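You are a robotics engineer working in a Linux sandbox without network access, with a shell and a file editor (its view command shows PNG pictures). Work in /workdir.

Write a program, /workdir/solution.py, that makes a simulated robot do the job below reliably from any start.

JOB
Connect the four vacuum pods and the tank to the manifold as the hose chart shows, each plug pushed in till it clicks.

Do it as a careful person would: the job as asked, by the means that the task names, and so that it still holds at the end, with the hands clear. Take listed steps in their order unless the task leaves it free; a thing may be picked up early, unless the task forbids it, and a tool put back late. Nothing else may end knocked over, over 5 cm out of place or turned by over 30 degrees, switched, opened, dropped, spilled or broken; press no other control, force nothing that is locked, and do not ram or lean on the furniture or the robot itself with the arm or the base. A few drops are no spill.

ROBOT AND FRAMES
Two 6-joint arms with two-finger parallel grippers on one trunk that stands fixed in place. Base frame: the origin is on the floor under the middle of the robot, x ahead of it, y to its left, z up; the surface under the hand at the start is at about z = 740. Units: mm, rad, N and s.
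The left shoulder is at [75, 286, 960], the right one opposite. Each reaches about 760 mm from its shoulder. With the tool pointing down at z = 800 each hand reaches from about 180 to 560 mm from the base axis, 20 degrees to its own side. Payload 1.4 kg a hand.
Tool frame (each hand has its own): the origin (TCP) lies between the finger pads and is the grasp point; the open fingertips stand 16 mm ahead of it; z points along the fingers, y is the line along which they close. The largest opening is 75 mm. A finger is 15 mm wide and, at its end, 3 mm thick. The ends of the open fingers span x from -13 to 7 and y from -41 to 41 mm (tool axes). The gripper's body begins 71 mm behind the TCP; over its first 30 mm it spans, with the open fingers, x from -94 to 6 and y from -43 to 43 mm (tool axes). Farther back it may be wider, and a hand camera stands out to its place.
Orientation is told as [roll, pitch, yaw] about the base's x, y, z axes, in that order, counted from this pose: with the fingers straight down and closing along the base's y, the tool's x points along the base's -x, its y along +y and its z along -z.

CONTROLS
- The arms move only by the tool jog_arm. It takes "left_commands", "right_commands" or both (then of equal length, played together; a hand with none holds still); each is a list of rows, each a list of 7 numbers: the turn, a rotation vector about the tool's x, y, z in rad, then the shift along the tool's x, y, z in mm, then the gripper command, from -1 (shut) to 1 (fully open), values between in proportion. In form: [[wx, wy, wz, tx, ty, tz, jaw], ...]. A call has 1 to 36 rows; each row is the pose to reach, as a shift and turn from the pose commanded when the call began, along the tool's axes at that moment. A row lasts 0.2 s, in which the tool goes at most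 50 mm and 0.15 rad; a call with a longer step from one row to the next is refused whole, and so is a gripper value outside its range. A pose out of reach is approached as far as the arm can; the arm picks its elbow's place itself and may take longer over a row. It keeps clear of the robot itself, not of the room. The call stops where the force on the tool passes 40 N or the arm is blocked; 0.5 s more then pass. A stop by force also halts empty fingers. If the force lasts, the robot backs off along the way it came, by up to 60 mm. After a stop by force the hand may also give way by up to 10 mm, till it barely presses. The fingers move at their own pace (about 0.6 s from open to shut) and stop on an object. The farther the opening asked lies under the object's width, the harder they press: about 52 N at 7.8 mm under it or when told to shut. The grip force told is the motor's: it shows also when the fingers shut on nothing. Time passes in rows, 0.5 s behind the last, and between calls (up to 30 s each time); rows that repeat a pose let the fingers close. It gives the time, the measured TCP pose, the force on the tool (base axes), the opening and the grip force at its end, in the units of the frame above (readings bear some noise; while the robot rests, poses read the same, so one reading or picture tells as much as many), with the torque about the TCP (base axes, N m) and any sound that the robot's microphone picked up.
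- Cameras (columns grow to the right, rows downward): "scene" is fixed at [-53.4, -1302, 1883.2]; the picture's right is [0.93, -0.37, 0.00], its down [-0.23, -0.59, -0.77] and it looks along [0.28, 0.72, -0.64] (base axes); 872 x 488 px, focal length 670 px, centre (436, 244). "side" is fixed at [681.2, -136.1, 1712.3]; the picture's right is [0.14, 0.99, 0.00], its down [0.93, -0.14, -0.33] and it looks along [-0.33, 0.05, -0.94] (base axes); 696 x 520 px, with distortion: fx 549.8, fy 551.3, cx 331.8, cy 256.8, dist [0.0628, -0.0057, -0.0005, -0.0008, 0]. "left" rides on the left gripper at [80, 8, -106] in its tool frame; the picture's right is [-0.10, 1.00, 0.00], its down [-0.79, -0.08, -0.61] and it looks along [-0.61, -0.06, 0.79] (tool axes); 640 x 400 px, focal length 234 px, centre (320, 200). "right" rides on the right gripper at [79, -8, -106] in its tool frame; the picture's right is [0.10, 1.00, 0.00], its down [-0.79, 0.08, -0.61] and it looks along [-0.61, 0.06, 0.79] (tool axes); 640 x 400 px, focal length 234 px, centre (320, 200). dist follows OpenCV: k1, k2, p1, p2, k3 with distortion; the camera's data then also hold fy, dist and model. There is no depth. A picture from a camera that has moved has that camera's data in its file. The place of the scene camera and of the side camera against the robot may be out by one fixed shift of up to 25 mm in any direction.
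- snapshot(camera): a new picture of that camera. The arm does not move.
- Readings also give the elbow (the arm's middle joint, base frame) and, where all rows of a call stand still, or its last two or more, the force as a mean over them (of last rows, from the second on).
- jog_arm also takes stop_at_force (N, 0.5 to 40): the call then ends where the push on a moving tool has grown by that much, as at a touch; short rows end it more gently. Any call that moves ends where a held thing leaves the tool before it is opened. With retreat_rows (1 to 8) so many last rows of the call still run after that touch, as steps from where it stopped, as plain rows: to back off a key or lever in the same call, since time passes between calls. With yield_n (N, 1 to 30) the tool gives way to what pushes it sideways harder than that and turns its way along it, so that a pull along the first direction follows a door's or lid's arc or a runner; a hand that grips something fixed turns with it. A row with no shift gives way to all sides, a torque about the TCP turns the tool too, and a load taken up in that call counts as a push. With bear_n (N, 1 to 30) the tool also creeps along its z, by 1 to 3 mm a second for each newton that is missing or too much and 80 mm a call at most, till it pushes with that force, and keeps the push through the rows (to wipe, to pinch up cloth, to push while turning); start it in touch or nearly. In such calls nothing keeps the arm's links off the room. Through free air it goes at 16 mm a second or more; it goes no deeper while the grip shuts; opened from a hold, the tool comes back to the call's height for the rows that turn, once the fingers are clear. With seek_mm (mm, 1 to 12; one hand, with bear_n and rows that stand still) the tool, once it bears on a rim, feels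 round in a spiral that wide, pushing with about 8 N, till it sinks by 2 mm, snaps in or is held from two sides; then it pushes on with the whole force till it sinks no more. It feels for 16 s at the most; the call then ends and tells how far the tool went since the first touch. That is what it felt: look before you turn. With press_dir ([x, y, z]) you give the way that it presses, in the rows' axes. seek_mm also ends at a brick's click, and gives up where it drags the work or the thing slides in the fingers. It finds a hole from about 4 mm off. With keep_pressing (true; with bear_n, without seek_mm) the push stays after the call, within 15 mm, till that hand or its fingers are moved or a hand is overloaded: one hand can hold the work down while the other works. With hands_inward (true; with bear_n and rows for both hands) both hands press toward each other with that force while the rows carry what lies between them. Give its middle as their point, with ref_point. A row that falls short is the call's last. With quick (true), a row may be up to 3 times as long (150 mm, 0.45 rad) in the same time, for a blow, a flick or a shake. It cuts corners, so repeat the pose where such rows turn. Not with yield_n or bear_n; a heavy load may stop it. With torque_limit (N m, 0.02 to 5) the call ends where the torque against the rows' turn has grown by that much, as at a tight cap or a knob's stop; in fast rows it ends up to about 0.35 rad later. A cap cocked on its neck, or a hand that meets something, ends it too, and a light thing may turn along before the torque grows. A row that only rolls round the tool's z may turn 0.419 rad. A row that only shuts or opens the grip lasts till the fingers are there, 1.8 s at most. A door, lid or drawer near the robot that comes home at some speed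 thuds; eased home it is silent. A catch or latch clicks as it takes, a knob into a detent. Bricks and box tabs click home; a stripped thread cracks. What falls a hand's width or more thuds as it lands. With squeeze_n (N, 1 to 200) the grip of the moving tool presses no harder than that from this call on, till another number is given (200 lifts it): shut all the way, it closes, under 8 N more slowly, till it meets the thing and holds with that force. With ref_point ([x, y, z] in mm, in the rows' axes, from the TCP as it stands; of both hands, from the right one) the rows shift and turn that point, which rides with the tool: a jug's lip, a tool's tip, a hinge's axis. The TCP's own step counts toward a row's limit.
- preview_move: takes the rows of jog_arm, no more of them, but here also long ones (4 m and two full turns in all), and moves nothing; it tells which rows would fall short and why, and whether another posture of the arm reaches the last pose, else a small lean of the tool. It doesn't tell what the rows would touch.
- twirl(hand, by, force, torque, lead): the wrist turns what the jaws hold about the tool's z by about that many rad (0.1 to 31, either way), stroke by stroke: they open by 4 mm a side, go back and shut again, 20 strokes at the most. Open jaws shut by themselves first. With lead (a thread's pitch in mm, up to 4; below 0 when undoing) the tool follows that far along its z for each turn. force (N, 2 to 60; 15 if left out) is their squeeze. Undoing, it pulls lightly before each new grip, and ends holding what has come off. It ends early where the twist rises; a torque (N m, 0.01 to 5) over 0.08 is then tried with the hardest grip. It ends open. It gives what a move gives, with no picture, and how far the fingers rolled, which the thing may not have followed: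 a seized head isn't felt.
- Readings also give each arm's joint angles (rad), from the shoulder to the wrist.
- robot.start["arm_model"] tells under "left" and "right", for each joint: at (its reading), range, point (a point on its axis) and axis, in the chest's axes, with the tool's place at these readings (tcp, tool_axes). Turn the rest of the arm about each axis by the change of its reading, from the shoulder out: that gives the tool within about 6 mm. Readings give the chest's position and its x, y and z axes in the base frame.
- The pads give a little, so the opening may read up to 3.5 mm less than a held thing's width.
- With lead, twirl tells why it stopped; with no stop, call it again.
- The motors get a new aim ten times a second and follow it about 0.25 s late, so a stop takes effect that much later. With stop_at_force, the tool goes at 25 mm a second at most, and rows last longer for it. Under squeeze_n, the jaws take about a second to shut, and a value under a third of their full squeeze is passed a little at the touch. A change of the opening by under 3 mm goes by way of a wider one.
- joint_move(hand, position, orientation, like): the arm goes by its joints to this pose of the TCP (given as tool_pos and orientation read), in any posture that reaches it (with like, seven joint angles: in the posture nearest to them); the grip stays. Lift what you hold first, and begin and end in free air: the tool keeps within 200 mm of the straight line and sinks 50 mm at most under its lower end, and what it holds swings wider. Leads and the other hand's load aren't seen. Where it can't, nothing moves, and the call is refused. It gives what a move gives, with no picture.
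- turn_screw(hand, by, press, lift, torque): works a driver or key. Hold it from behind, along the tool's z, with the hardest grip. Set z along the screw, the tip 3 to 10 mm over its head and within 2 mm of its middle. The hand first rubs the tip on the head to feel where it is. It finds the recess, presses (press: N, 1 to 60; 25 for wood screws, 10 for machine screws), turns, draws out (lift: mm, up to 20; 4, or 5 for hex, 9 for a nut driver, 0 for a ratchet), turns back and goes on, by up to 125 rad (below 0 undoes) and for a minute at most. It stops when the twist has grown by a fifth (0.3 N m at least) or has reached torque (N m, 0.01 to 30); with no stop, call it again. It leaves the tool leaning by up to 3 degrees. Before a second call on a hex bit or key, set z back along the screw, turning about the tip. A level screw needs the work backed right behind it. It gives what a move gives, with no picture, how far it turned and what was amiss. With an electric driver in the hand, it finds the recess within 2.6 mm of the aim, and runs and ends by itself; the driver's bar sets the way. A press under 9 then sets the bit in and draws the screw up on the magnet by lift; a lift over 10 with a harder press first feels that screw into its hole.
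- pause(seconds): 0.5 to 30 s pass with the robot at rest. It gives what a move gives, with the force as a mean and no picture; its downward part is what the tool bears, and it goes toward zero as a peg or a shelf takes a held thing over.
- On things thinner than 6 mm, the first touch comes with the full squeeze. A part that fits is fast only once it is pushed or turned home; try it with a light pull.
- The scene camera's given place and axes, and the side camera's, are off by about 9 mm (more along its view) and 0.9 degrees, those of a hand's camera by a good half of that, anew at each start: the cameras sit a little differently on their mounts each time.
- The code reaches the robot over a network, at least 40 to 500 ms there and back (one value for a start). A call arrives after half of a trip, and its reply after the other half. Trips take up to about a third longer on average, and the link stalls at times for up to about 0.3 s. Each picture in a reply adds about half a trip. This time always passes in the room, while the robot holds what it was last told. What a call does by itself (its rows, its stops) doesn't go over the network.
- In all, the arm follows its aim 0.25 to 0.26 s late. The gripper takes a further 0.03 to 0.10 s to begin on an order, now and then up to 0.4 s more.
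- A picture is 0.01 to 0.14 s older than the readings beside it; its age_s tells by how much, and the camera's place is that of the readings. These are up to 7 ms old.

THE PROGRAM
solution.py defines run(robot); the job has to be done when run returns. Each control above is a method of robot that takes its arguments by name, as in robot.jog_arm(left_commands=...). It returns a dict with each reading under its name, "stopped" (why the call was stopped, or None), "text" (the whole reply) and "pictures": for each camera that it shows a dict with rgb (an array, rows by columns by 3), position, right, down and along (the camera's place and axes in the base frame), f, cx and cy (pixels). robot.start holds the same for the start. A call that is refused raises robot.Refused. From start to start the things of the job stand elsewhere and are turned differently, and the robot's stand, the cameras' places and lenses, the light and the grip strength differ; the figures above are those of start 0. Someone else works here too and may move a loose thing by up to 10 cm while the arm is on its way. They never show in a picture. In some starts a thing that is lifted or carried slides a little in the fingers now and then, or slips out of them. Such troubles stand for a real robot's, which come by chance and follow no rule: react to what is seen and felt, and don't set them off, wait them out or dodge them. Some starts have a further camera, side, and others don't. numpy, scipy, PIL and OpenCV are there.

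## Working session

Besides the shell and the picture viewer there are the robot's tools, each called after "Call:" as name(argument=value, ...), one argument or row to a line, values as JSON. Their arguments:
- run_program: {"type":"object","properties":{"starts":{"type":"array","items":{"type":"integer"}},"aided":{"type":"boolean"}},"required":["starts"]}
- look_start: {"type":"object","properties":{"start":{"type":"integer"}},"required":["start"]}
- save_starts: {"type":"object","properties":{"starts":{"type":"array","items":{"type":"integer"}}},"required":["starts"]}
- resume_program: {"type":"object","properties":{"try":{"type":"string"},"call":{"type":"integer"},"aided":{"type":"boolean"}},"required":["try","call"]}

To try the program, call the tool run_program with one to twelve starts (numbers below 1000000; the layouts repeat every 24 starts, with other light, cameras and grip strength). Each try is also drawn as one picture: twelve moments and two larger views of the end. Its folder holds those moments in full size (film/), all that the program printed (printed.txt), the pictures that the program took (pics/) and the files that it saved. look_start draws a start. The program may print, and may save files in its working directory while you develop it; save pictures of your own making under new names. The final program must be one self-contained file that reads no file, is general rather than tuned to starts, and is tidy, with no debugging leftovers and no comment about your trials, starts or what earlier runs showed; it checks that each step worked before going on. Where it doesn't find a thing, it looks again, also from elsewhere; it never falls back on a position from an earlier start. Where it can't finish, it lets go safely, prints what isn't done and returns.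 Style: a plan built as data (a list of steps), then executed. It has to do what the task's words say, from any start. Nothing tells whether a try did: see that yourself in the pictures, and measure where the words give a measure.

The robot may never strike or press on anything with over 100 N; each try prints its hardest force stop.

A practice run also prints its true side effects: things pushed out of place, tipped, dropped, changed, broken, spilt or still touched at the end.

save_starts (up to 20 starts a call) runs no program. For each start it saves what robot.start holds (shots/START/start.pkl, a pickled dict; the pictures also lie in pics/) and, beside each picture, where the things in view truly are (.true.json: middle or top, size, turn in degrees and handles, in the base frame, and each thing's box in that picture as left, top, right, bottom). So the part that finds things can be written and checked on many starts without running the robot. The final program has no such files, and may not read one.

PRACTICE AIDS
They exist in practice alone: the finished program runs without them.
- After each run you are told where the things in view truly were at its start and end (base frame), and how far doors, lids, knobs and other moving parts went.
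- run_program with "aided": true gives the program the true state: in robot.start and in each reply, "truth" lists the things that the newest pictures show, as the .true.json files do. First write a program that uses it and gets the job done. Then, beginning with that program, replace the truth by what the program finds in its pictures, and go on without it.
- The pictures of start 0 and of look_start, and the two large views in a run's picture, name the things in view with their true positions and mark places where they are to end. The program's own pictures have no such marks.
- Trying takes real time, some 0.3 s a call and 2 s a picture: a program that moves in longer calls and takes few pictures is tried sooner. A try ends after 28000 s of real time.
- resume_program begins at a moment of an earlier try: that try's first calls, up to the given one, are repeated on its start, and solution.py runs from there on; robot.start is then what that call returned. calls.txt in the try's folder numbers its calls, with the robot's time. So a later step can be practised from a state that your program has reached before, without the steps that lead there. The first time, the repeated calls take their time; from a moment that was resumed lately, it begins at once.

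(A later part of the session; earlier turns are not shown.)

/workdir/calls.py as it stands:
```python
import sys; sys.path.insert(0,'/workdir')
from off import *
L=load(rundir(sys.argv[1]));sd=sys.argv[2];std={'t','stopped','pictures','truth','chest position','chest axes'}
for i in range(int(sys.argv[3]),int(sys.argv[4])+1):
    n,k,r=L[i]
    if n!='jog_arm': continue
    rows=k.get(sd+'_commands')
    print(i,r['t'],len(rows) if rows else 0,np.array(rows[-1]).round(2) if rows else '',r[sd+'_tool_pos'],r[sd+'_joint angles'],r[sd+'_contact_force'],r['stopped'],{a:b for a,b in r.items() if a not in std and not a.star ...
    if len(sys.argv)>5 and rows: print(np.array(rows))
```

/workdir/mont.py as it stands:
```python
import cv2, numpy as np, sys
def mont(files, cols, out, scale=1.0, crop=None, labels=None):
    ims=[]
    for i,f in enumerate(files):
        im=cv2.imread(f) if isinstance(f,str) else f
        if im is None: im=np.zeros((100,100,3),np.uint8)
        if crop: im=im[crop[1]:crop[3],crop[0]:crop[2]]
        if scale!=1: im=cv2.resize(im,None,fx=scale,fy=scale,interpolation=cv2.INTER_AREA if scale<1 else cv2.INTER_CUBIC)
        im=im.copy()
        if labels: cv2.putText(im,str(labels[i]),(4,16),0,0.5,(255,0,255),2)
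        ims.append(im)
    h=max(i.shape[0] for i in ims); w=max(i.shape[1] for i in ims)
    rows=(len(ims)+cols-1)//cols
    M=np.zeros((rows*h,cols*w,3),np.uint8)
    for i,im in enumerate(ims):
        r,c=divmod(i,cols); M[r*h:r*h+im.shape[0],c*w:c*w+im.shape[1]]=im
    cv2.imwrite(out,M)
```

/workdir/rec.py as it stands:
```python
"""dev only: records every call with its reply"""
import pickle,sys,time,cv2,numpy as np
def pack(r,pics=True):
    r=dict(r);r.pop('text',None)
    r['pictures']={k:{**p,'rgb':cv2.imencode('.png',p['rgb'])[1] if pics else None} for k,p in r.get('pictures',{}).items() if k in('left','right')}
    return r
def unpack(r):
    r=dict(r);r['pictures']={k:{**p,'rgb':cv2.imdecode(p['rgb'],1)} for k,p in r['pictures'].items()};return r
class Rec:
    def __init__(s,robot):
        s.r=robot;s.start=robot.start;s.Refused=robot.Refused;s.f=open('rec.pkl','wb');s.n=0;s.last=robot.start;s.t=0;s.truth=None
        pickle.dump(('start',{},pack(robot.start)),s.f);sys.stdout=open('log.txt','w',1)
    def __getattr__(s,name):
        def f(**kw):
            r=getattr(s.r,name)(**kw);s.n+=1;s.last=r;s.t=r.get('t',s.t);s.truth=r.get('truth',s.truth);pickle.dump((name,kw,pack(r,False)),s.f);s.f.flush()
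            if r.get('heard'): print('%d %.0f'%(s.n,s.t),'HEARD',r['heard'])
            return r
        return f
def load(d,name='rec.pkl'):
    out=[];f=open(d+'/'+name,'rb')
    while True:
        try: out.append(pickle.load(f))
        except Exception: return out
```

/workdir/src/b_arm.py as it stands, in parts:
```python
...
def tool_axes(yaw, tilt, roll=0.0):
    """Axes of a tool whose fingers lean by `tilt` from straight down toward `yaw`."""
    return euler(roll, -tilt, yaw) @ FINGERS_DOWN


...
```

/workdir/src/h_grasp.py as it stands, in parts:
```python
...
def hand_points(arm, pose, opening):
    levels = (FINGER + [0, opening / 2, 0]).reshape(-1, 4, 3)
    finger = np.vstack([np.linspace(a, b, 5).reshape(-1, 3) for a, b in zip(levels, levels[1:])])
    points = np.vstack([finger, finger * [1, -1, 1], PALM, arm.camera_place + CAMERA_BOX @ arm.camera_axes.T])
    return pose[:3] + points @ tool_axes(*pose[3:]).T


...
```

View /workdir/v/a.png

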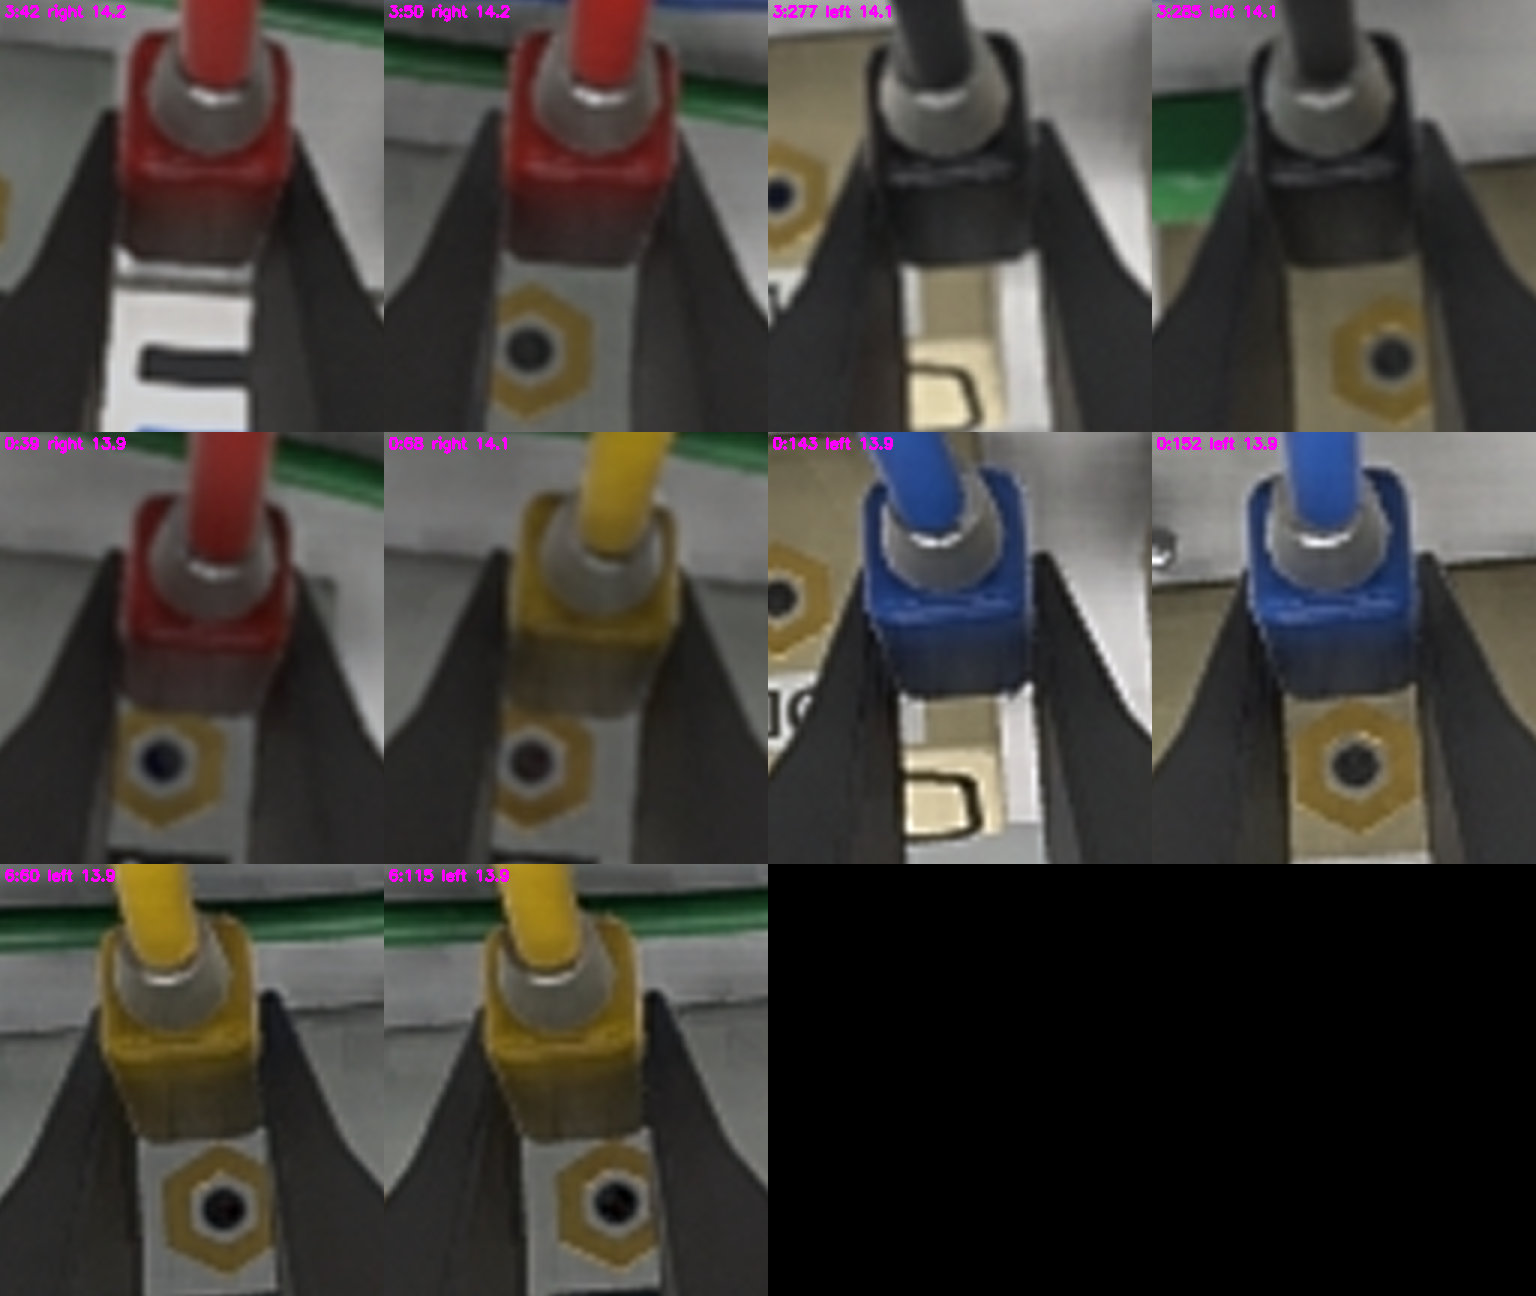

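```bash
cd /workdir && for s in 0 6 3; do echo == $s; grep -B11 -A3 "HEARD" runs/015_start$s/log.txt | cut -c1-110 | head -48; done; python calls.py 015_start3 right 111 120 | cut -c1-220
```

```text
== 0
407 419 drift 1.14
409 421 drift 0.86
411 422 drift 0.98
413 424 slit ['C', 'POD 2', 'A', 'B'] [506.2 250.3 771.0] [-2.4 -1.0  1.5]
413 424 held yellow [ 3.8 -0.0 12.3] yaw -180.0 pitch 35.1 fit 1.00 -> yellow [ 2.9 -0.2 12.2] yaw 179.8 pitch
414 425 near 18 [-4.1  1.3 -6.2] TRUE [471.0, 247.0, 767.0] 94
415 427 near 6 [ 2.5 -0.9 -5.9] TRUE [490.0, 245.0, 767.0] 94
416 428 near -3 [ 1.2 -1.0 -1.8] TRUE [497.0, 245.0, 771.0] 94
417 428 push 4 [3.0 0.1 0.7]  TRUE [499.0, 245.0, 771.0] 94
418 429 push 10 [ 6.6 -0.2  2.0]  TRUE [501.0, 245.0, 771.0] 94
419 430 push 16 [9.9 0.4 3.2]  TRUE [503.0, 245.0, 771.0] 94
420 431 HEARD snap
420 431 push 20 [14.3  0.3  4.4] snap TRUE [506.0, 245.0, 771.0] 94
423 435 RESULT POD 1 True
426 438   option blue POD 2 (array([397.0, 210.0, 747.0]), 52, 0.01) ('left', 0, 0, 3.1)
== 6
151 195 push 26 [9.9 2.0 5.4]  TRUE [498.0, 18.0, 782.0] 99
152 196 push 29 [10.8  1.8  6.3]  TRUE [498.0, 18.0, 782.0] 100
157 204 drift 0.48
158 206 slit ['A', 'D', 'IN', 'POD 3', 'POD 2'] [517.1  18.8 771.0] [ 0.6 -0.3  2.9]
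158 206 held yellow [ 3.4  0.0 12.2] yaw 180.0 pitch 36.2 fit 1.00 -> yellow [ 3.7 -0.5 11.9] yaw -179.9 pitch
159 207 near 18 [-2.5  3.4 -9.4] TRUE [472.0, 21.0, 761.0] 94
160 209 near 6 [ 3.5 -3.6 -4.6] TRUE [490.0, 14.0, 765.0] 95
161 210 near -3 [ 2.8  0.2 -0.3] TRUE [497.0, 17.0, 769.0] 94
162 211 push 4 [1.4 0.2 0.4]  TRUE [498.0, 18.0, 770.0] 93
163 212 push 10 [3.3 0.1 0.9]  TRUE [498.0, 18.0, 770.0] 93
164 214 push 16 [5.5 0.5 2.3]  TRUE [498.0, 17.0, 770.0] 93
165 215 HEARD snap
165 215 push 20 [13.4  2.1  3.8] snap TRUE [506.0, 19.0, 771.0] 94
168 220 RESULT B True
171 222   option yellow POD 1 None None
== 3
111 140.1 2 [ 0.01  0.02 -0.01 -4.00 -3.22  7.13 -1.00] [385.3, 116.9, 784.8] [1.005, 0.967, 0.0, 1.227, 0.599, 2.084, 0.908] [-5.1, -8.1, 1.4] None {}
112 141.4 2 [ -0.01  -0.01   0.01 -10.39   3.08   6.41  -1.00] [396.0, 117.4, 784.2] [0.988, 0.986, 0.0, 1.196, 0.599, 2.08, 0.899] [-6.0, -9.9, 1.7] None {}
113 142.5 1 [ -0.00  -0.06   0.03 -15.37   2.31   2.77  -1.00] [401.2, 118.1, 785.6] [0.983, 0.986, 0.0, 1.196, 0.579, 2.086, 0.895] [-4.3, -3.9, 2.2] None {}
114 143.6 1 [  0.00  -0.09   0.05 -22.99   3.16   4.13  -1.00] [405.4, 114.9, 784.6] [0.977, 0.986, 0.0, 1.203, 0.567, 2.098, 0.892] [-7.8, -4.3, -0.9] None {}
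115 144.7 1 [  0.00  -0.09   0.05 -22.79   2.98   4.52  -1.00] [409.3, 115.0, 785.4] [0.974, 0.99, 0.0, 1.196, 0.564, 2.108, 0.892] [-18.7, -14.4, -3.2] None {}
116 145.8 1 [  0.00  -0.06   0.03 -14.99   2.02   3.44  -1.00] [411.4, 114.3, 786.4] [0.97, 0.99, 0.0, 1.194, 0.562, 2.11, 0.892] [-17.3, -8.3, -5.9] None {}
117 146.9 1 [  0.00  -0.04   0.03 -11.13   1.52   2.77  -1.00] [412.9, 113.9, 786.7] [0.969, 0.988, 0.0, 1.196, 0.557, 2.114, 0.892] [-10.7, 9.2, -3.7] None {}
118 148.0 1 [  0.00  -0.04   0.03 -11.04   1.48   2.86  -1.00] [414.1, 113.5, 787.0] [0.967, 0.99, 0.0, 1.196, 0.557, 2.115, 0.892] [-21.5, -2.1, -3.2] None {}
119 149.1 1 [  0.00  -0.04   0.03 -10.95   1.44   2.95  -1.00] [415.0, 113.1, 787.4] [0.967, 0.99, 0.0, 1.194, 0.557, 2.119, 0.89] [-28.0, -10.7, -5.2] None {}
120 151.2 6 [ -0.01   0.41  -0.25  96.63 -30.54 -47.59  -1.00] [402.9, 118.2, 783.8] [0.984, 0.991, 0.0, 1.194, 0.571, 2.098, 0.881] [-0.4, -10.0, -3.1] None {}
```

```bash
cd /workdir && cat runs/013_start0/printed.txt 2>/dev/null | cut -c1-200 | head -70; ls runs/013_start0 old
```

```text
old:
ba.py
ba0.pkl
ba2.py
ba3.py
ba6.pkl
col.py
kp.py
obs0.pkl
obs6.pkl
pnp.py
t1.py
t2.py
t3.py
t4.py
t5.py
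t6.py

runs/013_start0:
L.pkl
calls.txt
film
film.png
log.txt
pics
printed.txt
solution.py
```

```bash
cd /workdir && cut -c1-200 runs/013_start0/log.txt | head -90; sed -n 1,200p runs/013_start0/solution.py | grep -v "^$" | tail -50
```

```text
pos [ 482.9 -267.5  782.7] [-0.1 -0.8  0.4] [([490.0, -269.0, 771.0], 91)] [  1.   1. -32.  67.   4.  36.] [-5.6, -1.4, 1.9]  29.6
pos [ 482.7 -268.7  779.9] [-0.2  0.1  0.3] [([490.0, -269.0, 769.0], 90)] [ -0.   3. -37.  72.   5.  41.] [-7.1, -0.9, 1.6]  30.7
touch [ 490.8 -268.9  781. ] [-0.2  0.3  0.1] [([498.0, -268.0, 770.0], 90)] [ -0.   3. -38.  67.   4.  44.] [-5.9, 0.0, 1.3]  31.8
4 [ 492.4 -269.   782.2] [-0.2 -0.  -0. ] [([498.0, -269.0, 770.0], 90)] [ -1.   0. -41.  -9.   7.  43.] [-5.7, -0.3, 1.2]  32.6
10 [ 497.3 -268.8  784.9] [-0.4 -0.9 -0.1] [([501.0, -269.0, 772.0], 91)] [  -3.   -4.  -43. -117.    7.   41.] [-15.7, -1.2, -2.4]  33.5
16 [ 500.2 -268.7  785.8] [-0.3 -1.5 -0.2] [([503.0, -269.0, 771.0], 92)] [  -3.  -10.  -50. -225.   13.   40.] [-21.4, -2.4, -2.3]  34.4
20 [ 504.9 -268.2  787.1] [-0.3 -2.6 -0.2] [([506.0, -269.0, 771.0], 92)] [  -5.  -15.  -55. -282.   13.   39.] [-20.8, -2.6, -9.6] snap 35.2
(16, 0, 0) [ 504.5 -269.2  786. ] [-0.3 -1.6 -0.3] [([506.0, -269.0, 772.0], 92)] [  -3.   -4.  -60. -218.   12.   40.] [-25.7, -1.7, 0.0]  36.1
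(10, 0, 0) [ 502.9 -269.3  784.8] [-0.4 -1.  -0.3] [([506.0, -269.0, 772.0], 91)] [  -2.   -3.  -48. -112.    5.   40.] [-15.7, -1.1, 3.3]  37.0
(4, 0, 0) [ 500.9 -269.   783.3] [-0.4 -0.4 -0.3] [([506.0, -269.0, 772.0], 91)] [ -2.  -1. -36.  -6.  -0.  39.] [-11.0, -0.5, 4.2]  37.9
(0, 0, 0) [ 499.7 -270.2  782.8] [-0.3 -0.2 -0.3] [([506.0, -269.0, 772.0], 91)] [  2.   3. -33.  71.  -1.  40.] [3.5, 1.1, 3.9]  38.7
(0, 0, 3) [ 499.9 -269.5  783.3] [-0.3 -0.3 -0.2] [([506.0, -269.0, 772.0], 91)] [  0.  -1. -35.  49.   0.  41.] [-6.3, -0.7, -0.9]  39.6
(0, 0, -3) [ 499.3 -269.9  782.2] [-0.3  0.2 -0.3] [([506.0, -269.0, 772.0], 91)] [  1.   4. -23.  82.  -2.  40.] [-4.5, -0.6, 6.3]  40.4
(0, 3, 0) [ 499.5 -266.4  783.1] [ 0.   0.1 -0. ] [([506.0, -269.0, 772.0], 91)] [  0.   1. -27.  56. -38.  48.] [-5.0, -2.3, 2.6]  41.3
(0, -3, 0) [ 499.6 -271.4  782.8] [-0.4 -0.1 -0.6] [([506.0, -269.0, 772.0], 91)] [ -2.   3. -30.  72.  37.  28.] [3.7, 2.8, 2.4]  42.2
(0, 0, 0) [ 499.6 -269.8  782.9] [-0.2 -0.1 -0.4] [([506.0, -269.0, 772.0], 91)] [  1.   3. -31.  67.  -0.  38.] [-2.8, -0.3, 1.2]  43.0
(-4, 0, 0) [ 497.9 -269.   781.9] [-0.3  0.3 -0.3] [([506.0, -269.0, 772.0], 91)] [ -1.   4. -24. 139.  -6.  38.] [6.6, 0.7, 2.9]  43.9
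(-8, 0, 0) [ 496.  -269.9  781. ] [-0.2  0.9 -0.3] [([506.0, -269.0, 772.0], 91)] [  2.   6. -17. 206.  -6.  39.] [3.0, 0.6, 3.5]  44.8
(-12, 0, 0) [ 493.4 -269.5  779.9] [-0.2  1.3 -0.4] [([506.0, -269.0, 772.0], 91)] [  1.  10. -15. 281. -11.  37.] [9.1, 0.7, 3.4]  45.6
(-16, 0, 0) [ 464.8 -271.3  771. ] [-0.6  7.9 -0.3] [([477.0, -271.0, 763.0], 86)] [  2.  14. -17. 249. -11.  38.] [-5.0, -0.9, 21.4] pop 46.5
import sys; sys.path.insert(0,'/workdir')
from arm1 import *
np.set_printoptions(suppress=True,linewidth=200,precision=1)
sys.stdout=open('log.txt','w',1)
C=np.array([4,4,4,85,85,85])*1e-3
def run(robot):
    st=pickle.load(open('/workdir/shots/0/start.pkl','rb'));K=Kin(st,'right')
    r=robot.jog_arm(right_commands=[[0,0,0,0,0,0,-1]])
    robot.start={**robot.start,**r}
    a=A(robot,'right',K);a.aim=K.ik(np.array([478.,-269.4,781.5]),toolR(0,30),a.q)[0]
    robot.snapshot(camera='right')
    R0=a.R;L=[]
    def show(n):
        L.append((n,a.aim,a.q,a.last['right_contact_force'],a.last['right_wrist_torque'],a.plug()));pickle.dump(L,open('L.pkl','wb'))
        print(n,a.p,np.degrees(Rot.from_matrix(a.R@R0.T).as_rotvec()),a.plug(),((a.aim-a.q)*1000).round(0),a.last['right_contact_force'],a.last.get('heard',''),a.last['t'])
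    t=np.array([484,-268.5,781.5])
    a.step(K.ik(t-[5,0,0],R0,a.q)[0],1,.8);show('pos')
    a.step(K.ik(t,R0,a.q)[0],1,.8);show('pos')
    a.step(K.ik(t+[8,0,0],R0,a.q)[0],1,.8);show('touch')
    c=a.aim.copy();J=K.fk(a.q,True)[2][:3]/1000
    for F in(4,10,16,20,23,26,29,32):
        a.ramp(c+C*(J.T@[F,0,0]),0,49,.145);show(F)
        if a.last.get('heard') or a.last['stopped']: break
    if not a.last.get('heard'): return
    c=c+K.ik(t+[14,0,0],R0,a.q)[0]-K.ik(t+[8,0,0],R0,a.q)[0]
    for F in[(16,0,0),(10,0,0),(4,0,0),(0,0,0),(0,0,3),(0,0,-3),(0,3,0),(0,-3,0),(0,0,0)]+[(-f,0,0) for f in range(4,40,4)]:
        a.ramp(c+C*(J.T@F),0,49,.145);show(F)
        if a.last.get('heard') or a.last['stopped']: break
```

```bash
cd /workdir && grep -l "bear_n\|seek_mm" runs/*/solution.py; for r in 007 008 009 011 012; do echo == $r; grep -h "bear_n\|seek_mm" runs/${r}_start0/solution.py | cut -c1-220; done; cat runs/008_start0/printed.txt runs/008_start0/log.txt 2>/dev/null| cut -c1-250 | tail -30
```

```text
== 007
== 008
== 009
== 011
== 012
  e [  6.  -6. -15.  28.   3.   7.] [-0.01, -0.09, -0.04] pitch -31.3 [([497.0, -271.0, 768.0], 91)] {}
right go [ 516.9 -269.2  793.1] meas [ 492.  -271.8  777.8] err [-24.9  -2.6 -15.3] [-0.4  5.7  0.1] F [-6.5, 0.9, 4.2] gap 13.7 stop None t 32.2 rt 3.1 []
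  e [  2.  -7. -18. -73.   2.   2.] [-0.03, 0.15, -0.1] pitch -30.8 [([497.0, -271.0, 766.0], 90)] {}
right go [ 538.3 -268.6  808.7] meas [ 493.9 -272.   779.5] err [-44.4  -3.4 -29.2] [-0.7 10.5  0.5] F [-18.6, -0.4, -1.2] gap 13.7 stop None t 33.6 rt 2.4 []
  e [   2.  -12.  -30. -140.    8.    8.] [-0.03, -0.01, -0.11] pitch -31.1 [([497.0, -271.0, 766.0], 90)] {}
right go [ 558.6 -268.1  826.1] meas [ 495.5 -272.3  782.1] err [-63.1  -4.2 -44. ] [-0.9 15.6  0.7] F [-20.5, 0.2, -4.7] gap 13.7 stop None t 35.1 rt 3.7 []
  e [   2.  -17.  -35. -221.   13.    8.] [0.0, 0.04, -0.04] pitch -31.1 [([498.0, -271.0, 767.0], 90)] {}
right go [ 577.7 -267.8  845.1] meas [ 497.4 -272.2  784.3] err [-80.3  -4.4 -60.8] [-0.8 20.9  1. ] F [-19.6, 0.7, -4.7] gap 13.7 stop None t 36.5 rt 3.2 []
  e [   4.  -24.  -37. -304.   24.    8.] [0.0, 0.08, -0.07] pitch -31.0 [([498.0, -271.0, 769.0], 89)] {}
right go [ 595.3 -267.6  865.7] meas [ 506.5 -271.   789.9] err [-88.8  -3.4 -75.8] [-1.  24.   1.3] F [-23.6, -1.3, -14.2] gap 13.7 stop None t 38.0 rt 3.9 []
  e [   2.  -28.  -44. -348.   27.    8.] [-0.02, 0.73, -0.03] pitch -33.0 [([506.0, -270.0, 773.0], 88)] {'heard': 'snap'}
right go [ 611.4 -267.5  887.6] meas [ 502.  -270.6  786.7] err [-109.4   -3.1 -100.9] [-1.1 30.4  1.7] F [1.4, 0.8, -6.3] gap 13.7 stop stopped in row 4 (right hand): the arm was blocked; the commanded pose is now the measured one t 39.4 rt 2.6 []
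  e [   2.  -39.  -59. -433.   36.    6.] [-0.04, 0.08, 0.0] pitch -31.8 [([506.0, -270.0, 773.0], 88)] {'stops so far': 1}
right go [ 625.8 -267.6  910.9] meas [ 502.5 -271.3  787.2] err [-123.3   -3.7 -123.7] [-1.4 36.2  1.9] F [-13.2, -0.1, -8.2] gap 13.7 stop None t 40.8 rt 4.1 []
  e [   2.  -50.  -57. -524.   39.    7.] [-0.04, -0.04, 0.03] pitch -31.2 [([506.0, -270.0, 773.0], 87)] {'stops so far': 1}
right go [ 638.5 -267.9  935.3] meas [ 504.2 -271.1  788.4] err [-134.3   -3.2 -146.9] [-1.8 41.8  2.1] F [-19.2, 0.1, -7.6] gap 13.7 stop None t 42.3 rt 2.7 []
  e [   1.  -63.  -53. -614.   42.    6.] [-0.04, -0.07, 0.05] pitch -30.7 [([506.0, -270.0, 773.0], 86)] {'stops so far': 1}
right go [ 577.7 -267.8  845.1] meas [ 496.2 -270.4  782.8] err [-81.5  -2.6 -62.3] [-0.4 20.   1.4] F [12.0, 2.1, -2.3] gap 13.7 stop None t 45.6 rt 6.5 []
  e [   4.  -18.  -63. -267.   34.    8.] [-0.03, -0.05, -0.04] pitch -31.9 [([506.0, -270.0, 772.0], 89)] {'stops so far': 1}
right go [ 494.5 -270.   779.4] meas [ 423.2 -274.   763.6] err [-71.3  -4.  -15.8] [-0.2 13.   0.9] F [5.1, 0.6, 20.6] gap 14.3 stop None t 48.7 rt 9.4 []
  e [   3.   44.  -90. -180.   21.   11.] [0.02, -0.74, 0.0] pitch -18.3 [] {'heard': 'pop', 'stops so far': 1}
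right go [ 463.4 -271.2  764.1] meas [ 352.  -279.   754.2] err [-111.4   -7.8   -9.9] [-0.7 21.   0.8] F [5.2, -0.2, 12.9] gap 14.2 stop None t 50.4 rt 5.2 []
  e [   5.   49. -114. -301.   21.   14.] [0.1, -0.09, -0.09] pitch -3.4 [] {'stops so far': 1}
right go [ 431.4 -272.6  752.3] meas [ 335.4 -280.1  755.4] err [-96.   -7.5   3.1] [-0.7 17.8  0.7] F [4.4, -0.7, 2.8] gap 14.3 stop stopped in row 4 (right hand): the force on the tool passed its limit at 40 N (the readings are from after the stop)
  e [   5.   57. -101. -267.   15.   15.] [0.06, 0.05, -0.04] pitch 0.3 [] {'stops so far': '2, the hardest at 40 N'}
right go [ 494.5 -270.   779.4] meas [ 401.9 -274.9  760.9] err [-92.6  -4.9 -18.5] [-0.7 18.2  1.2] F [-3.2, -1.2, 0.2] gap 14.3 stop None t 54.0 rt 7.5 []
  e [   1.   41.  -88. -269.   21.   15.] [0.02, 0.07, 0.04] pitch -13.1 [] {'stops so far': '2, the hardest at 40 N'}
right go [ 494.5 -270.   779.4] meas [ 402.8 -275.5  761. ] err [-91.7  -5.5 -18.4] [-0.5 17.8  1.1] F [4.8, -0.3, -2.2] gap 26.0 stop None t 55.5 rt 2.7 []
right go [ 474.5 -270.   809.4] meas [ 401.7 -275.4  794.8] err [-72.8  -5.4 -14.6] [-0.4 15.8  1.1] F [4.3, 0.2, -1.3] gap 26.0 stop None t 56.6 rt 1.5 []
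  e [   7.   25.  -37. -262.   24.   17.] [0.01, -0.02, 0.06] pitch -15.5 [] {'stops so far': '2, the hardest at 40 N'}
```

```bash
cd /workdir && tail -32 runs/017_start0/solution.py | cut -c1-240; ls runs/017_start0 runs/016_start0; cut -c1-200 runs/017_start0/log.txt | head -70; cut -c1-330 runs/016_start0/log.txt | head -12
```

```text
import sys,pickle; sys.path.insert(0,'/workdir')
log=keep_view=None
exec(''.join(open('/workdir/src/'+f).read()+'\n' for f in('a_head.py','b_arm.py','c_view.py','d_map.py','e_plug.py','g_body.py','h_grasp.py')))
import re
def run(robot):
    sys.stdout=open('log.txt','w',1);st=robot.start;side='right'
    ch=Chain(st,side);p0=np.array(st[side+'_tool_pos']);R0=euler(*st[side+'_orientation'])@FINGERS_DOWN
    def row(p,R): return [float(a) for a in(*turn_of(R0.T@R),*(R0.T@(p-p0)),-.6)]
    robot.jog_arm(left_commands=[[0,0,0,0,45*k,-5*k,1] for k in range(1,8)])
    for tilt in(28,35,42):
      for gap,up in((60,35),(42,0),(25,0),(10,0)):
        o=''
        for y in range(-500,1,50):
            pose=holding(np.array([420-24-gap,y,771+up]),np.eye(3),np.radians(tilt));R=tool_axes(*pose[3:])
            w=pose[:3]-200*R[:,2]-ch.points[0];sw=np.arctan2(w[1],w[0]);q=ch.angles(pose[:3],R,np.array([sw,.5,1.8,.6,1.57,sw]))[0]
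            t=robot.preview_move(right_commands=[row(np.array([420,y,900.]),R),row(pose[:3],R)])['text'];m=re.search(r'short by ([\d.]+) mm',t)
            o+=' %.2f/%-3s'%(q[2],m[1] if m else '.')
        print(tilt,gap,o)
    print(robot.preview_move(right_commands=[[0,0,0,0,500,0,1]],left_commands=[[0,0,0,0,100,0,1]]))
runs/016_start0:
calls.txt
film
film.png
log.txt
out.pkl
pics
printed.txt
solution.py

runs/017_start0:
calls.txt
film
film.png
log.txt
pics
printed.txt
solution.py
28 60  2.26/.   2.40/.   2.51/.   2.57/.   2.60/.   2.57/.   2.51/.   2.40/.   2.26/.   2.09/.   1.90/.  
28 42  2.25/.   2.38/.   2.49/.   2.55/.   2.58/.   2.55/.   2.49/.   2.38/.   2.25/.   2.08/.   1.88/.  
28 25  2.19/.   2.32/.   2.42/.   2.49/.   2.51/.   2.49/.   2.42/.   2.32/.   2.19/.   2.03/.   1.83/.  
28 10  2.14/.   2.27/.   2.36/.   2.42/.   2.44/.   2.42/.   2.36/.   2.27/.   2.14/.   1.97/.   1.78/.  
35 60  2.36/.   2.51/.   2.62/.   2.69/.   2.72/.   2.69/.   2.62/.   2.51/.   2.36/.   2.19/.   1.99/.  
35 42  2.35/.   2.50/.   2.61/.   2.68/.   2.70/.   2.68/.   2.61/.   2.50/.   2.35/.   2.18/.   1.98/.  
35 25  2.30/.   2.44/.   2.54/.   2.61/.   2.63/.   2.61/.   2.54/.   2.44/.   2.30/.   2.13/.   1.93/.  
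35 10  2.25/.   2.38/.   2.49/.   2.55/.   2.57/.   2.55/.   2.49/.   2.38/.   2.25/.   2.08/.   1.89/.  
42 60  2.46/.   2.61/.   2.73/.   2.81/.   2.84/.   2.81/.   2.73/.   2.61/.   2.46/.   2.28/.   2.08/.  
42 42  2.45/.   2.60/.   2.72/.   2.79/.   2.82/.   2.79/.   2.72/.   2.60/.   2.45/.   2.27/.   2.07/.  
42 25  2.40/.   2.54/.   2.65/.   2.73/.   2.75/.   2.73/.   2.65/.   2.54/.   2.40/.   2.23/.   2.03/.  
42 10  2.35/.   2.49/.   2.60/.   2.67/.   2.69/.   2.67/.   2.60/.   2.49/.   2.35/.   2.18/.   1.99/.  
{'stopped': None, 'text': 'right hand would fall short: row 1 (row 1: joint 4 at its end (1 is at the shoulder); short by 308.0 mm and 0.0 rad; no clear posture reaches the last pose from here)', 'rig
[165.4, -208.1, 876.8] [0.546, -0.29, 0.0, 2.492, 0.946, 1.56, 0.524] None [] ['stopped', 'text', 't', 'chest position', 'chest axes', 'pictures']
[167.3, -206.4, 876.4] [0.546, -0.29, 0.0, 2.492, 0.935, 1.56, 0.529] None [] ['stopped', 'text', 't', 'chest position', 'chest axes', 'pictures']
[185.6, -204.8, 874.8] [0.503, -0.213, 0.0, 2.445, 0.908, 1.56, 0.503] None [] ['stopped', 'text', 't', 'chest position', 'chest axes', 'pictures']
[205.5, -204.7, 874.6] [0.459, -0.14, 0.0, 2.388, 0.892, 1.562, 0.457] None [] ['stopped', 'text', 't', 'chest position', 'chest axes', 'pictures']
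```

```bash
cd /workdir && tail -30 runs/016_start0/solution.py | cut -c1-260; cut -c1-300 runs/016_start0/printed.txt | head -20; python - <<'E'
import pickle,collections,re
o=pickle.load(open('runs/016_start0/out.pkl','rb'));print(type(o),len(o));
for x in (o[:5] if isinstance(o,list) else list(o.items())[:5]): print(x)
st=pickle.load(open('shots/0/start.pkl','rb'));print(st['arm_model']['right'])
E
```

```text
import sys,pickle; sys.path.insert(0,'/workdir')
exec(''.join(open('/workdir/src/'+f).read()+'\n' for f in('a_head.py','b_arm.py')))
import re
def run(robot):
    sys.stdout=open('log.txt','w',1);st=robot.start;out=[]
    def extra(r): return [l for l in r['text'].split('\n') if not re.match(r'(left|right|chest|t:)',l)]
    for side,g in SIDES.items():
        ch=Chain(st,side);p0=np.array(st[side+'_tool_pos']);R0=euler(*st[side+'_orientation'])@FINGERS_DOWN
        def row(p,R,p0=p0,R0=R0): return [float(a) for a in(*turn_of(R0.T@R),*(R0.T@(p-p0)),1)]
        rng=np.random.default_rng(1);n=0
        while n<450:
            pose=np.array([rng.uniform(170,480),g*rng.uniform(60,500),0,-g*rng.uniform(-2.3,2.3),np.radians(rng.choice([0,20,35,35,35,42])),0]);pose[2]=rng.choice([757,757,837])
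            if not ch.reaches(pose): continue
            R=tool_axes(*pose[3:]);w=pose[:3]-200*R[:,2]-ch.points[0];sw=np.arctan2(w[1],w[0])
            q=ch.angles(pose[:3],R,np.array([sw,.5,1.8,.6,1.57,np.clip(sw-pose[3],-2,2)]))[0]
            if q[2]<2.0 and rng.random()<.85: continue
            mid=np.array([380,g*250,930.])
            r=robot.preview_move(**{side+'_commands':[row(mid,tool_axes(pose[3]/2,pose[4]/2)),row(pose[:3],R)]});n+=1
            out.append((side,pose,q,r['text'],{k:v for k,v in r.items() if k!='text'}))
    pickle.dump(out,open('out.pkl','wb'))
    r=st
    for rows in([[0,0,0,40*k,0,25*k,1] for k in range(1,8)],[[0,0,0,0,0,0,1]]*2,[[0,0,0,-20,0,0,1]]*2,[[0,0,0,-20,0,0,1]]*2):
        r=robot.jog_arm(right_commands=rows);print(r['right_tool_pos'],r['right_joint angles'],r['stopped'],extra(r),[k for k in r if not k.startswith(('left','right'))])
<class 'list'> 900
('right', array([ 3.28664704e+02, -4.78204026e+02,  8.37000000e+02, -1.63686578e+00,
        6.10865238e-01,  0.00000000e+00]), array([-0.41193729,  0.21240664,  2.22360332,  0.47246805,  2.1407669 ,
        1.15635823]), 'every row is in reach', {'stopped': None, 'every row is in reach': '', 'pictures': {}})
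('right', array([ 2.66667750e+02, -2.46263638e+02,  7.57000000e+02,  1.50743193e+00,
        3.49065850e-01,  0.00000000e+00]), array([ 0.18393484,  0.20281138,  2.64055699,  0.20930795,  1.23278442,
       -1.30831925]), 'every row is in reach', {'stopped': None, 'every row is in reach': '', 'pictures': {}})
('right', array([ 3.40374043e+02, -7.21260098e+01,  7.57000000e+02,  1.16616030e+00,
        7.33038286e-01,  0.00000000e+00]), array([ 0.55799691,  0.46582271,  2.45863906, -0.41930551,  1.17849578,
       -0.47743711]), 'every row is in reach', {'stopped': None, 'every row is in reach': '', 'pictures': {}})
('right', array([ 272.21683211, -406.90862951,  757.        ,   -0.90530379,
          0.        ,    0.        ]), array([-0.53426466,  0.42432075,  2.32398216,  0.3932601 ,  1.57082228,
        0.37103536]), 'every row is in reach', {'stopped': None, 'every row is in reach': '', 'pictures': {}})
('right', array([ 4.02613049e+02, -1.83379854e+02,  8.37000000e+02, -6.81215176e-02,
        0.00000000e+00,  0.00000000e+00]), array([0.28588514, 0.60849046, 1.6072992 , 0.92576444, 1.57081393,
       0.35399798]), 'every row is in reach', {'stopped': None, 'every row is in reach': '', 'pictures': {}})
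{'at': [0.28833, 0.24068, 0.0, 1.54933, 1.34425, 1.56347, 0.27925], 'range': [[-2.58309, 3.01942], [-1.53589, 2.05949], [0.0, 0.0], [0.03491, 3.05433], [-1.53589, 1.53589], [0.03491, 3.10669], [-2.05949, 2.05949]], 'point': [[60.0, -300.0, -40.9], [79.2, -294.3, 0.0], [79.2, -294.3, 0.0], [139.5, -276.4, 256.4], [381.3, -204.7, 261.7], [419.7, -193.3, 188.0], [382.0, -204.2, 152.4]], 'axis': [[0.0, 0.0, 1.0], [-0.2843, 0.9587, 0.0], [0.0, 0.0, 0.0], [-0.2843, 0.9587, 0.0], [-0.2843, 0.9587, 0.0], [-0.9587, -0.2843, -0.0073], [0.0049, 0.0091, -0.9999]], 'slides': [False, False, False, False, False, False, False], 'tcp': [338.6, -203.4, 21.2], 'tool_axes': [[-0.9999, -0.0091, -0.005], [-0.0091, 0.9999, 0.0091], [0.0049, 0.0091, -0.9999]]}
```

```bash
cd /workdir && cat > t6.py <<'E'
from off import *
import pickle,re
o=pickle.load(open('runs/016_start0/out.pkl','rb'));st=pickle.load(open('shots/0/start.pkl','rb'))
A={s:Arm(st,s) for s in SIDES}
print(Counter(re.sub(r'[\d.]+','#',x[3])[:150] for x in o))
rows=[]
for side,pose,q,t,_ in o:
    a=A[side];R=tool_axes(*pose[3:]);cam=pose[:3]+R@a.camera_place;wr=pose[:3]-200*R[:,2];g=SIDES[side]
    bad='short' in t;m=re.search(r'short by ([\d.]+) mm',t)
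    rows.append((bad,side[0],pose[:3]*[1,-g,1],np.degrees(pose[3:5])*[-g,1],cam*[1,-g,1],wr*[1,-g,1],q,m and m[1]))
np.set_printoptions(precision=1)
B=[r for r in rows if r[0]]
print(len(B))
for r in sorted(B,key=lambda r:-r[4][0])[:28]: print(r[1],r[2].round(),r[3].round(),'cam',r[4].round(),'wr',r[5].round(),r[6][2].round(2),r[7])
print('ok with low cam')
for r in sorted([r for r in rows if not r[0]],key=lambda r:r[4][0])[:22]: print(r[1],r[2].round(),r[3].round(),'cam',r[4].round(),'wr',r[5].round(),r[6][2].round(2),r[7])
E
python t6.py
```

```text
Counter({'every row is in reach': 758, "right hand would fall short: row # (row #: the arm would meet the robot's body; short by # mm and # rad; no clear posture reaches the last pose from h": 72, "left hand would fall short: row # (row #: the arm would meet the robot's body; short by # mm and # rad; no clear posture reaches the last pose from he": 58, 'right hand would fall short: row # (row #: the arm would meet the other arm; short by # mm and # rad; no clear posture reaches the last pose from here': 6, "left hand would fall short: row # (row #: the arm would meet the robot's body; short by # mm and # rad; another posture of the arm reaches the last po": 4, "right hand would fall short: row # (row #: the arm would meet the robot's body; short by # mm and # rad; another posture of the arm reaches the last p": 2})
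142
r [347.0 -77.0 837.0] [84.0  0.0] cam [ 345.0 -157.0  943.0] wr [ 347.0  -77.0 1037.0] 1.65 10.0
r [275.0 -98.0 837.0] [128.0   0.0] cam [ 330.0 -157.0  943.0] wr [ 275.0  -98.0 1037.0] 2.12 31.0
r [ 217.0 -139.0  757.0] [128.0  35.0] cam [ 301.0 -233.0  798.0] wr [ 288.0 -229.0  921.0] 2.53 26.0
r [202.0 -62.0 757.0] [126.0  35.0] cam [ 281.0 -161.0  798.0] wr [ 269.0 -155.0  921.0] 2.45 48.0
r [188.0 -82.0 837.0] [129.0  20.0] cam [ 263.0 -164.0  910.0] wr [ 231.0 -135.0 1025.0] 2.37 33.0
r [ 192.0 -129.0  837.0] [125.0  20.0] cam [ 261.0 -216.0  910.0] wr [ 231.0 -185.0 1025.0] 2.49 25.0
r [196.0 -81.0 757.0] [122.0  20.0] cam [ 261.0 -172.0  830.0] wr [ 232.0 -139.0  945.0] 2.48 64.0
r [ 222.0 -390.0  757.0] [-110.0   42.0] cam [ 259.0 -265.0  783.0] wr [ 267.0 -264.0  906.0] 2.64 12.0
l [201.0 -72.0 757.0] [113.0  35.0] cam [ 258.0 -185.0  799.0] wr [ 246.0 -177.0  921.0] 2.58 43.0
r [ 209.0 -127.0  757.0] [110.0  35.0] cam [ 258.0 -244.0  798.0] wr [ 247.0 -235.0  921.0] 2.69 32.0
r [201.0 -72.0 757.0] [113.0  35.0] cam [ 257.0 -185.0  798.0] wr [ 246.0 -177.0  921.0] 2.58 45.0
r [ 199.0 -121.0  837.0] [114.0  35.0] cam [ 256.0 -233.0  878.0] wr [ 245.0 -226.0 1001.0] 2.56 16.0
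l [195.0 -88.0 837.0] [109.0  35.0] cam [ 244.0 -206.0  879.0] wr [ 232.0 -197.0 1001.0] 2.55 19.0
r [ 181.0 -480.0  757.0] [-120.0   35.0] cam [ 237.0 -367.0  798.0] wr [ 237.0 -381.0  921.0] 2.71 67.0
r [ 174.0 -456.0  757.0] [-123.0   35.0] cam [ 237.0 -346.0  798.0] wr [ 236.0 -360.0  921.0] 2.75 80.0
l [ 208.0 -146.0  837.0] [95.0 20.0] cam [ 225.0 -257.0  911.0] wr [ 214.0 -214.0 1025.0] 2.56 6.0
l [221.0 -86.0 757.0] [84.0 35.0] cam [ 214.0 -213.0  799.0] wr [ 208.0 -200.0  921.0] 2.73 19.0
r [221.0 -86.0 757.0] [84.0 35.0] cam [ 214.0 -212.0  798.0] wr [ 208.0 -200.0  921.0] 2.73 21.0
r [ 243.0 -101.0  837.0] [63.0  0.0] cam [ 213.0 -175.0  943.0] wr [ 243.0 -101.0 1037.0] 2.07 25.0
l [209.0 -62.0 837.0] [78.0 20.0] cam [ 194.0 -173.0  911.0] wr [ 195.0 -129.0 1025.0] 2.36 9.0
r [ 214.0 -350.0  837.0] [-84.0  35.0] cam [ 194.0 -226.0  878.0] wr [ 202.0 -236.0 1001.0] 2.72 4.0
r [262.0 -67.0 837.0] [-55.0  20.0] cam [193.0  20.0 910.0] wr [ 223.0  -11.0 1025.0] 2.03 33.0
l [ 179.0 -495.0  757.0] [-101.0   20.0] cam [ 193.0 -384.0  831.0] wr [ 192.0 -428.0  945.0] 2.66 86.0
r [ 310.0 -228.0  757.0] [-24.0  35.0] cam [ 192.0 -182.0  798.0] wr [ 206.0 -180.0  921.0] 2.71 5.0
l [ 310.0 -228.0  757.0] [-24.0  35.0] cam [ 191.0 -182.0  799.0] wr [ 206.0 -180.0  921.0] 2.71 3.0
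r [ 211.0 -207.0  757.0] [70.0  0.0] cam [ 191.0 -285.0  863.0] wr [ 211.0 -207.0  957.0] 2.6 20.0
r [ 297.0 -150.0  757.0] [-36.0  35.0] cam [190.0 -82.0 798.0] wr [204.0 -83.0 921.0] 2.43 8.0
l [ 297.0 -150.0  757.0] [-36.0  35.0] cam [189.0 -82.0 799.0] wr [204.0 -83.0 921.0] 2.43 7.0
ok with low cam
l [ 172.0 -496.0  837.0] [-8.0 20.0] cam [  61.0 -489.0  911.0] wr [ 105.0 -487.0 1025.0] 2.51 None
r [ 172.0 -496.0  837.0] [-8.0 20.0] cam [  61.0 -488.0  910.0] wr [ 105.0 -487.0 1025.0] 2.51 None
l [ 193.0 -484.0  837.0] [11.0 35.0] cam [  70.0 -515.0  879.0] wr [  81.0 -505.0 1001.0] 2.54 None
r [201.0 -72.0 837.0] [ 6.0 35.0] cam [ 76.0 -91.0 878.0] wr [  86.0  -83.0 1001.0] 2.49 None
r [ 191.0 -193.0  837.0] [-14.0  20.0] cam [  81.0 -173.0  910.0] wr [ 125.0 -177.0 1025.0] 2.69 None
l [ 217.0 -147.0  837.0] [ 3.0 35.0] cam [  91.0 -162.0  879.0] wr [ 103.0 -153.0 1001.0] 2.72 None
l [ 211.0 -194.0  837.0] [-24.0  35.0] cam [  92.0 -149.0  879.0] wr [ 106.0 -147.0 1001.0] 2.7 None
l [ 210.0 -474.0  837.0] [33.0 35.0] cam [ 108.0 -550.0  879.0] wr [ 114.0 -537.0 1001.0] 2.4 None
r [ 210.0 -474.0  837.0] [33.0 35.0] cam [ 109.0 -549.0  878.0] wr [ 114.0 -537.0 1001.0] 2.4 None
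l [ 223.0 -237.0  837.0] [-37.0  35.0] cam [ 116.0 -168.0  879.0] wr [ 131.0 -169.0 1001.0] 2.74 None
l [229.0 -94.0 837.0] [-3.0 20.0] cam [117.0 -97.0 911.0] wr [ 161.0  -91.0 1025.0] 2.36 None
r [ 223.0 -237.0  837.0] [-37.0  35.0] cam [ 118.0 -167.0  878.0] wr [ 131.0 -169.0 1001.0] 2.74 None
l [ 236.0 -108.0  837.0] [26.0 35.0] cam [ 126.0 -172.0  879.0] wr [ 134.0 -159.0 1001.0] 2.68 None
r [ 236.0 -108.0  837.0] [26.0 35.0] cam [ 126.0 -170.0  878.0] wr [ 134.0 -159.0 1001.0] 2.68 None
l [ 239.0 -376.0  837.0] [-16.0  20.0] cam [ 129.0 -353.0  911.0] wr [ 173.0 -357.0 1025.0] 2.68 None
r [ 239.0 -376.0  837.0] [-16.0  20.0] cam [ 130.0 -352.0  910.0] wr [ 173.0 -357.0 1025.0] 2.68 None
r [ 210.0 -116.0  837.0] [1.0 0.0] cam [ 130.0 -124.0  943.0] wr [ 210.0 -116.0 1037.0] 2.26 None
l [ 210.0 -116.0  837.0] [1.0 0.0] cam [ 130.0 -125.0  945.0] wr [ 210.0 -116.0 1037.0] 2.26 None
r [ 210.0 -158.0  757.0] [16.0  0.0] cam [ 135.0 -187.0  863.0] wr [ 210.0 -158.0  957.0] 2.46 None
l [ 210.0 -158.0  757.0] [16.0  0.0] cam [ 135.0 -188.0  865.0] wr [ 210.0 -158.0  957.0] 2.46 None
l [ 246.0 -460.0  757.0] [26.0 35.0] cam [ 135.0 -523.0  799.0] wr [ 143.0 -511.0  921.0] 2.57 None
l [ 248.0 -109.0  837.0] [-17.0  20.0] cam [139.0 -84.0 911.0] wr [ 183.0  -89.0 1025.0] 2.33 None
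```

```bash
cd /workdir && cat > t6.py <<'E'
from off import *
import pickle,re
from scipy.optimize import differential_evolution as de
o=pickle.load(open('runs/016_start0/out.pkl','rb'));st=pickle.load(open('shots/0/start.pkl','rb'))
A={s:Arm(st,s) for s in SIDES}
P=[];bad=[];I=[]
for side,pose,q,t,_ in o:
    if 'other arm' in t: continue
    a=A[side];R=tool_axes(*pose[3:]);g=SIDES[side]
    pts=np.vstack([hand_points(a,pose,75),pose[:3]+np.array([(x,y,z) for x in(-35,35) for y in(-35,35) for z in(-160,-200,-240)])@R.T])
    P.append(pts*[1,g,1]);bad.append('short' in t);m=re.search(r'short by ([\d.]+) mm',t);I.append((side,pose,q,m and m[1]))
P=np.array(P);bad=np.array(bad)
def dist(p): return np.max([P[...,0]-p[0],np.abs(P[...,1])-p[1],p[2]-P[...,2],P[...,2]-p[3]],axis=0).min(1)
def cost(p): d=dist(p);return np.sum(1/(1+np.exp(np.where(bad,-d,d).clip(-200,200)/4)))
r=de(cost,[(50,250),(300,600),(600,900),(780,1000)],seed=1,maxiter=40);print(r.x,r.fun);d=dist(r.x)
print('missed');
for k in np.nonzero(bad&(d>0))[0]: print(I[k][0],I[k][1][:3].round(),np.degrees(I[k][1][3:5]).round(),I[k][2],I[k][3],d[k].round())
print('false',np.sort(d[~bad&(d<10)]).round())
E
python t6.py
```

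```text
[155.60 462.78 799.49 841.84] 45.46041586775999
missed
right [ 199.00 -338.00  757.00] [31.00  0.00] [-0.09  0.15  2.75  0.24  1.57 -0.62] 4.0 3.0
right [ 195.00 -180.00  837.00] [20.00 20.00] [ 0.76 -0.37  2.71  0.48  1.71  0.39] 41.0 12.0
right [ 222.00 -390.00  757.00] [-110.00   42.00] [-0.08  0.31  2.64  0.42  2.27  1.91] 12.0 1.0
right [ 206.00 -291.00  837.00] [79.00 42.00] [-0.48 -0.20  2.68  0.91  0.87 -1.94] 13.0 1.0
right [ 209.00 -285.00  837.00] [72.00 20.00] [ 0.00 -0.42  2.72  0.72  1.24 -1.23] 6.0 5.0
right [ 171.00 -432.00  757.00] [-23.00   0.00] [-0.78  0.25  2.60  0.28  1.57 -0.37] 10.0 1.0
right [ 204.00 -446.00  837.00] [28.00 35.00] [-1.09 -0.10  2.55  0.70  0.96 -1.59] 6.0 10.0
right [ 207.00 -343.00  837.00] [-67.00  20.00] [-0.20 -0.45  2.74  0.65  1.86  0.95] 8.0 4.0
right [177.00 -78.00 757.00] [-10.00   0.00] [0.93 0.40 2.37 0.37 1.57 1.10] 6.0 3.0
right [ 206.00 -178.00  837.00] [-43.00  35.00] [ 1.01 -0.08  2.53  0.82  2.17  1.80] 8.0 8.0
right [ 214.00 -350.00  837.00] [-84.00  35.00] [ 0.06 -0.33  2.72  0.72  2.18  1.51] 4.0 8.0
right [ 172.00 -151.00  837.00] [ 1.00 35.00] [ 1.23 -0.35  2.74  0.52  2.14  1.15] 14.0 4.0
left [195.00 180.00 837.00] [-20.00  20.00] [ 0.76 -0.37  2.71  0.48  1.71  0.39] 38.0 12.0
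left [209.00  62.00 837.00] [-78.00  20.00] [ 0.99  0.06  2.36  0.39  1.45 -0.35] 9.0 5.0
left [295.00 110.00 837.00] [-17.00  42.00] [ 0.81 -0.06  2.64 -0.11  1.90  0.39] 6.0 2.0
left [209.00 285.00 837.00] [-72.00  20.00] [ 0.00 -0.42  2.72  0.72  1.24 -1.23] 6.0 5.0
left [171.00 432.00 757.00] [23.00  0.00] [-0.78  0.25  2.60  0.29  1.57 -0.37] 10.0 1.0
left [204.00 446.00 837.00] [-28.00  35.00] [-1.09 -0.10  2.55  0.70  0.96 -1.59] 6.0 10.0
left [207.00 343.00 837.00] [67.00 20.00] [-0.20 -0.45  2.74  0.65  1.86  0.95] 9.0 4.0
left [271.00 118.00 837.00] [44.00 42.00] [0.99 0.27 2.18 0.85 2.29 1.82] 3.0 2.0
left [177.00  78.00 757.00] [10.00  0.00] [0.93 0.40 2.37 0.37 1.57 1.10] 6.0 3.0
left [208.00 146.00 837.00] [-95.00  20.00] [ 0.75 -0.16  2.56  0.52  1.30 -0.88] 6.0 6.0
false [-9.00 -8.00 -7.00 -7.00 -6.00 -4.00 -4.00 -3.00 -3.00 -1.00 -0.00  0.00  0.00  1.00  1.00  2.00  2.00  2.00  3.00  3.00  3.00  3.00  4.00  5.00  5.00  5.00  5.00  5.00  6.00  6.00  7.00  7.00  7.00
  7.00  7.00  7.00  7.00  8.00  8.00  8.00  8.00  8.00  8.00  8.00  8.00  8.00  8.00  8.00  8.00  9.00  9.00  9.00  9.00  9.00  9.00  9.00  9.00  9.00  9.00  9.00 10.00]
```

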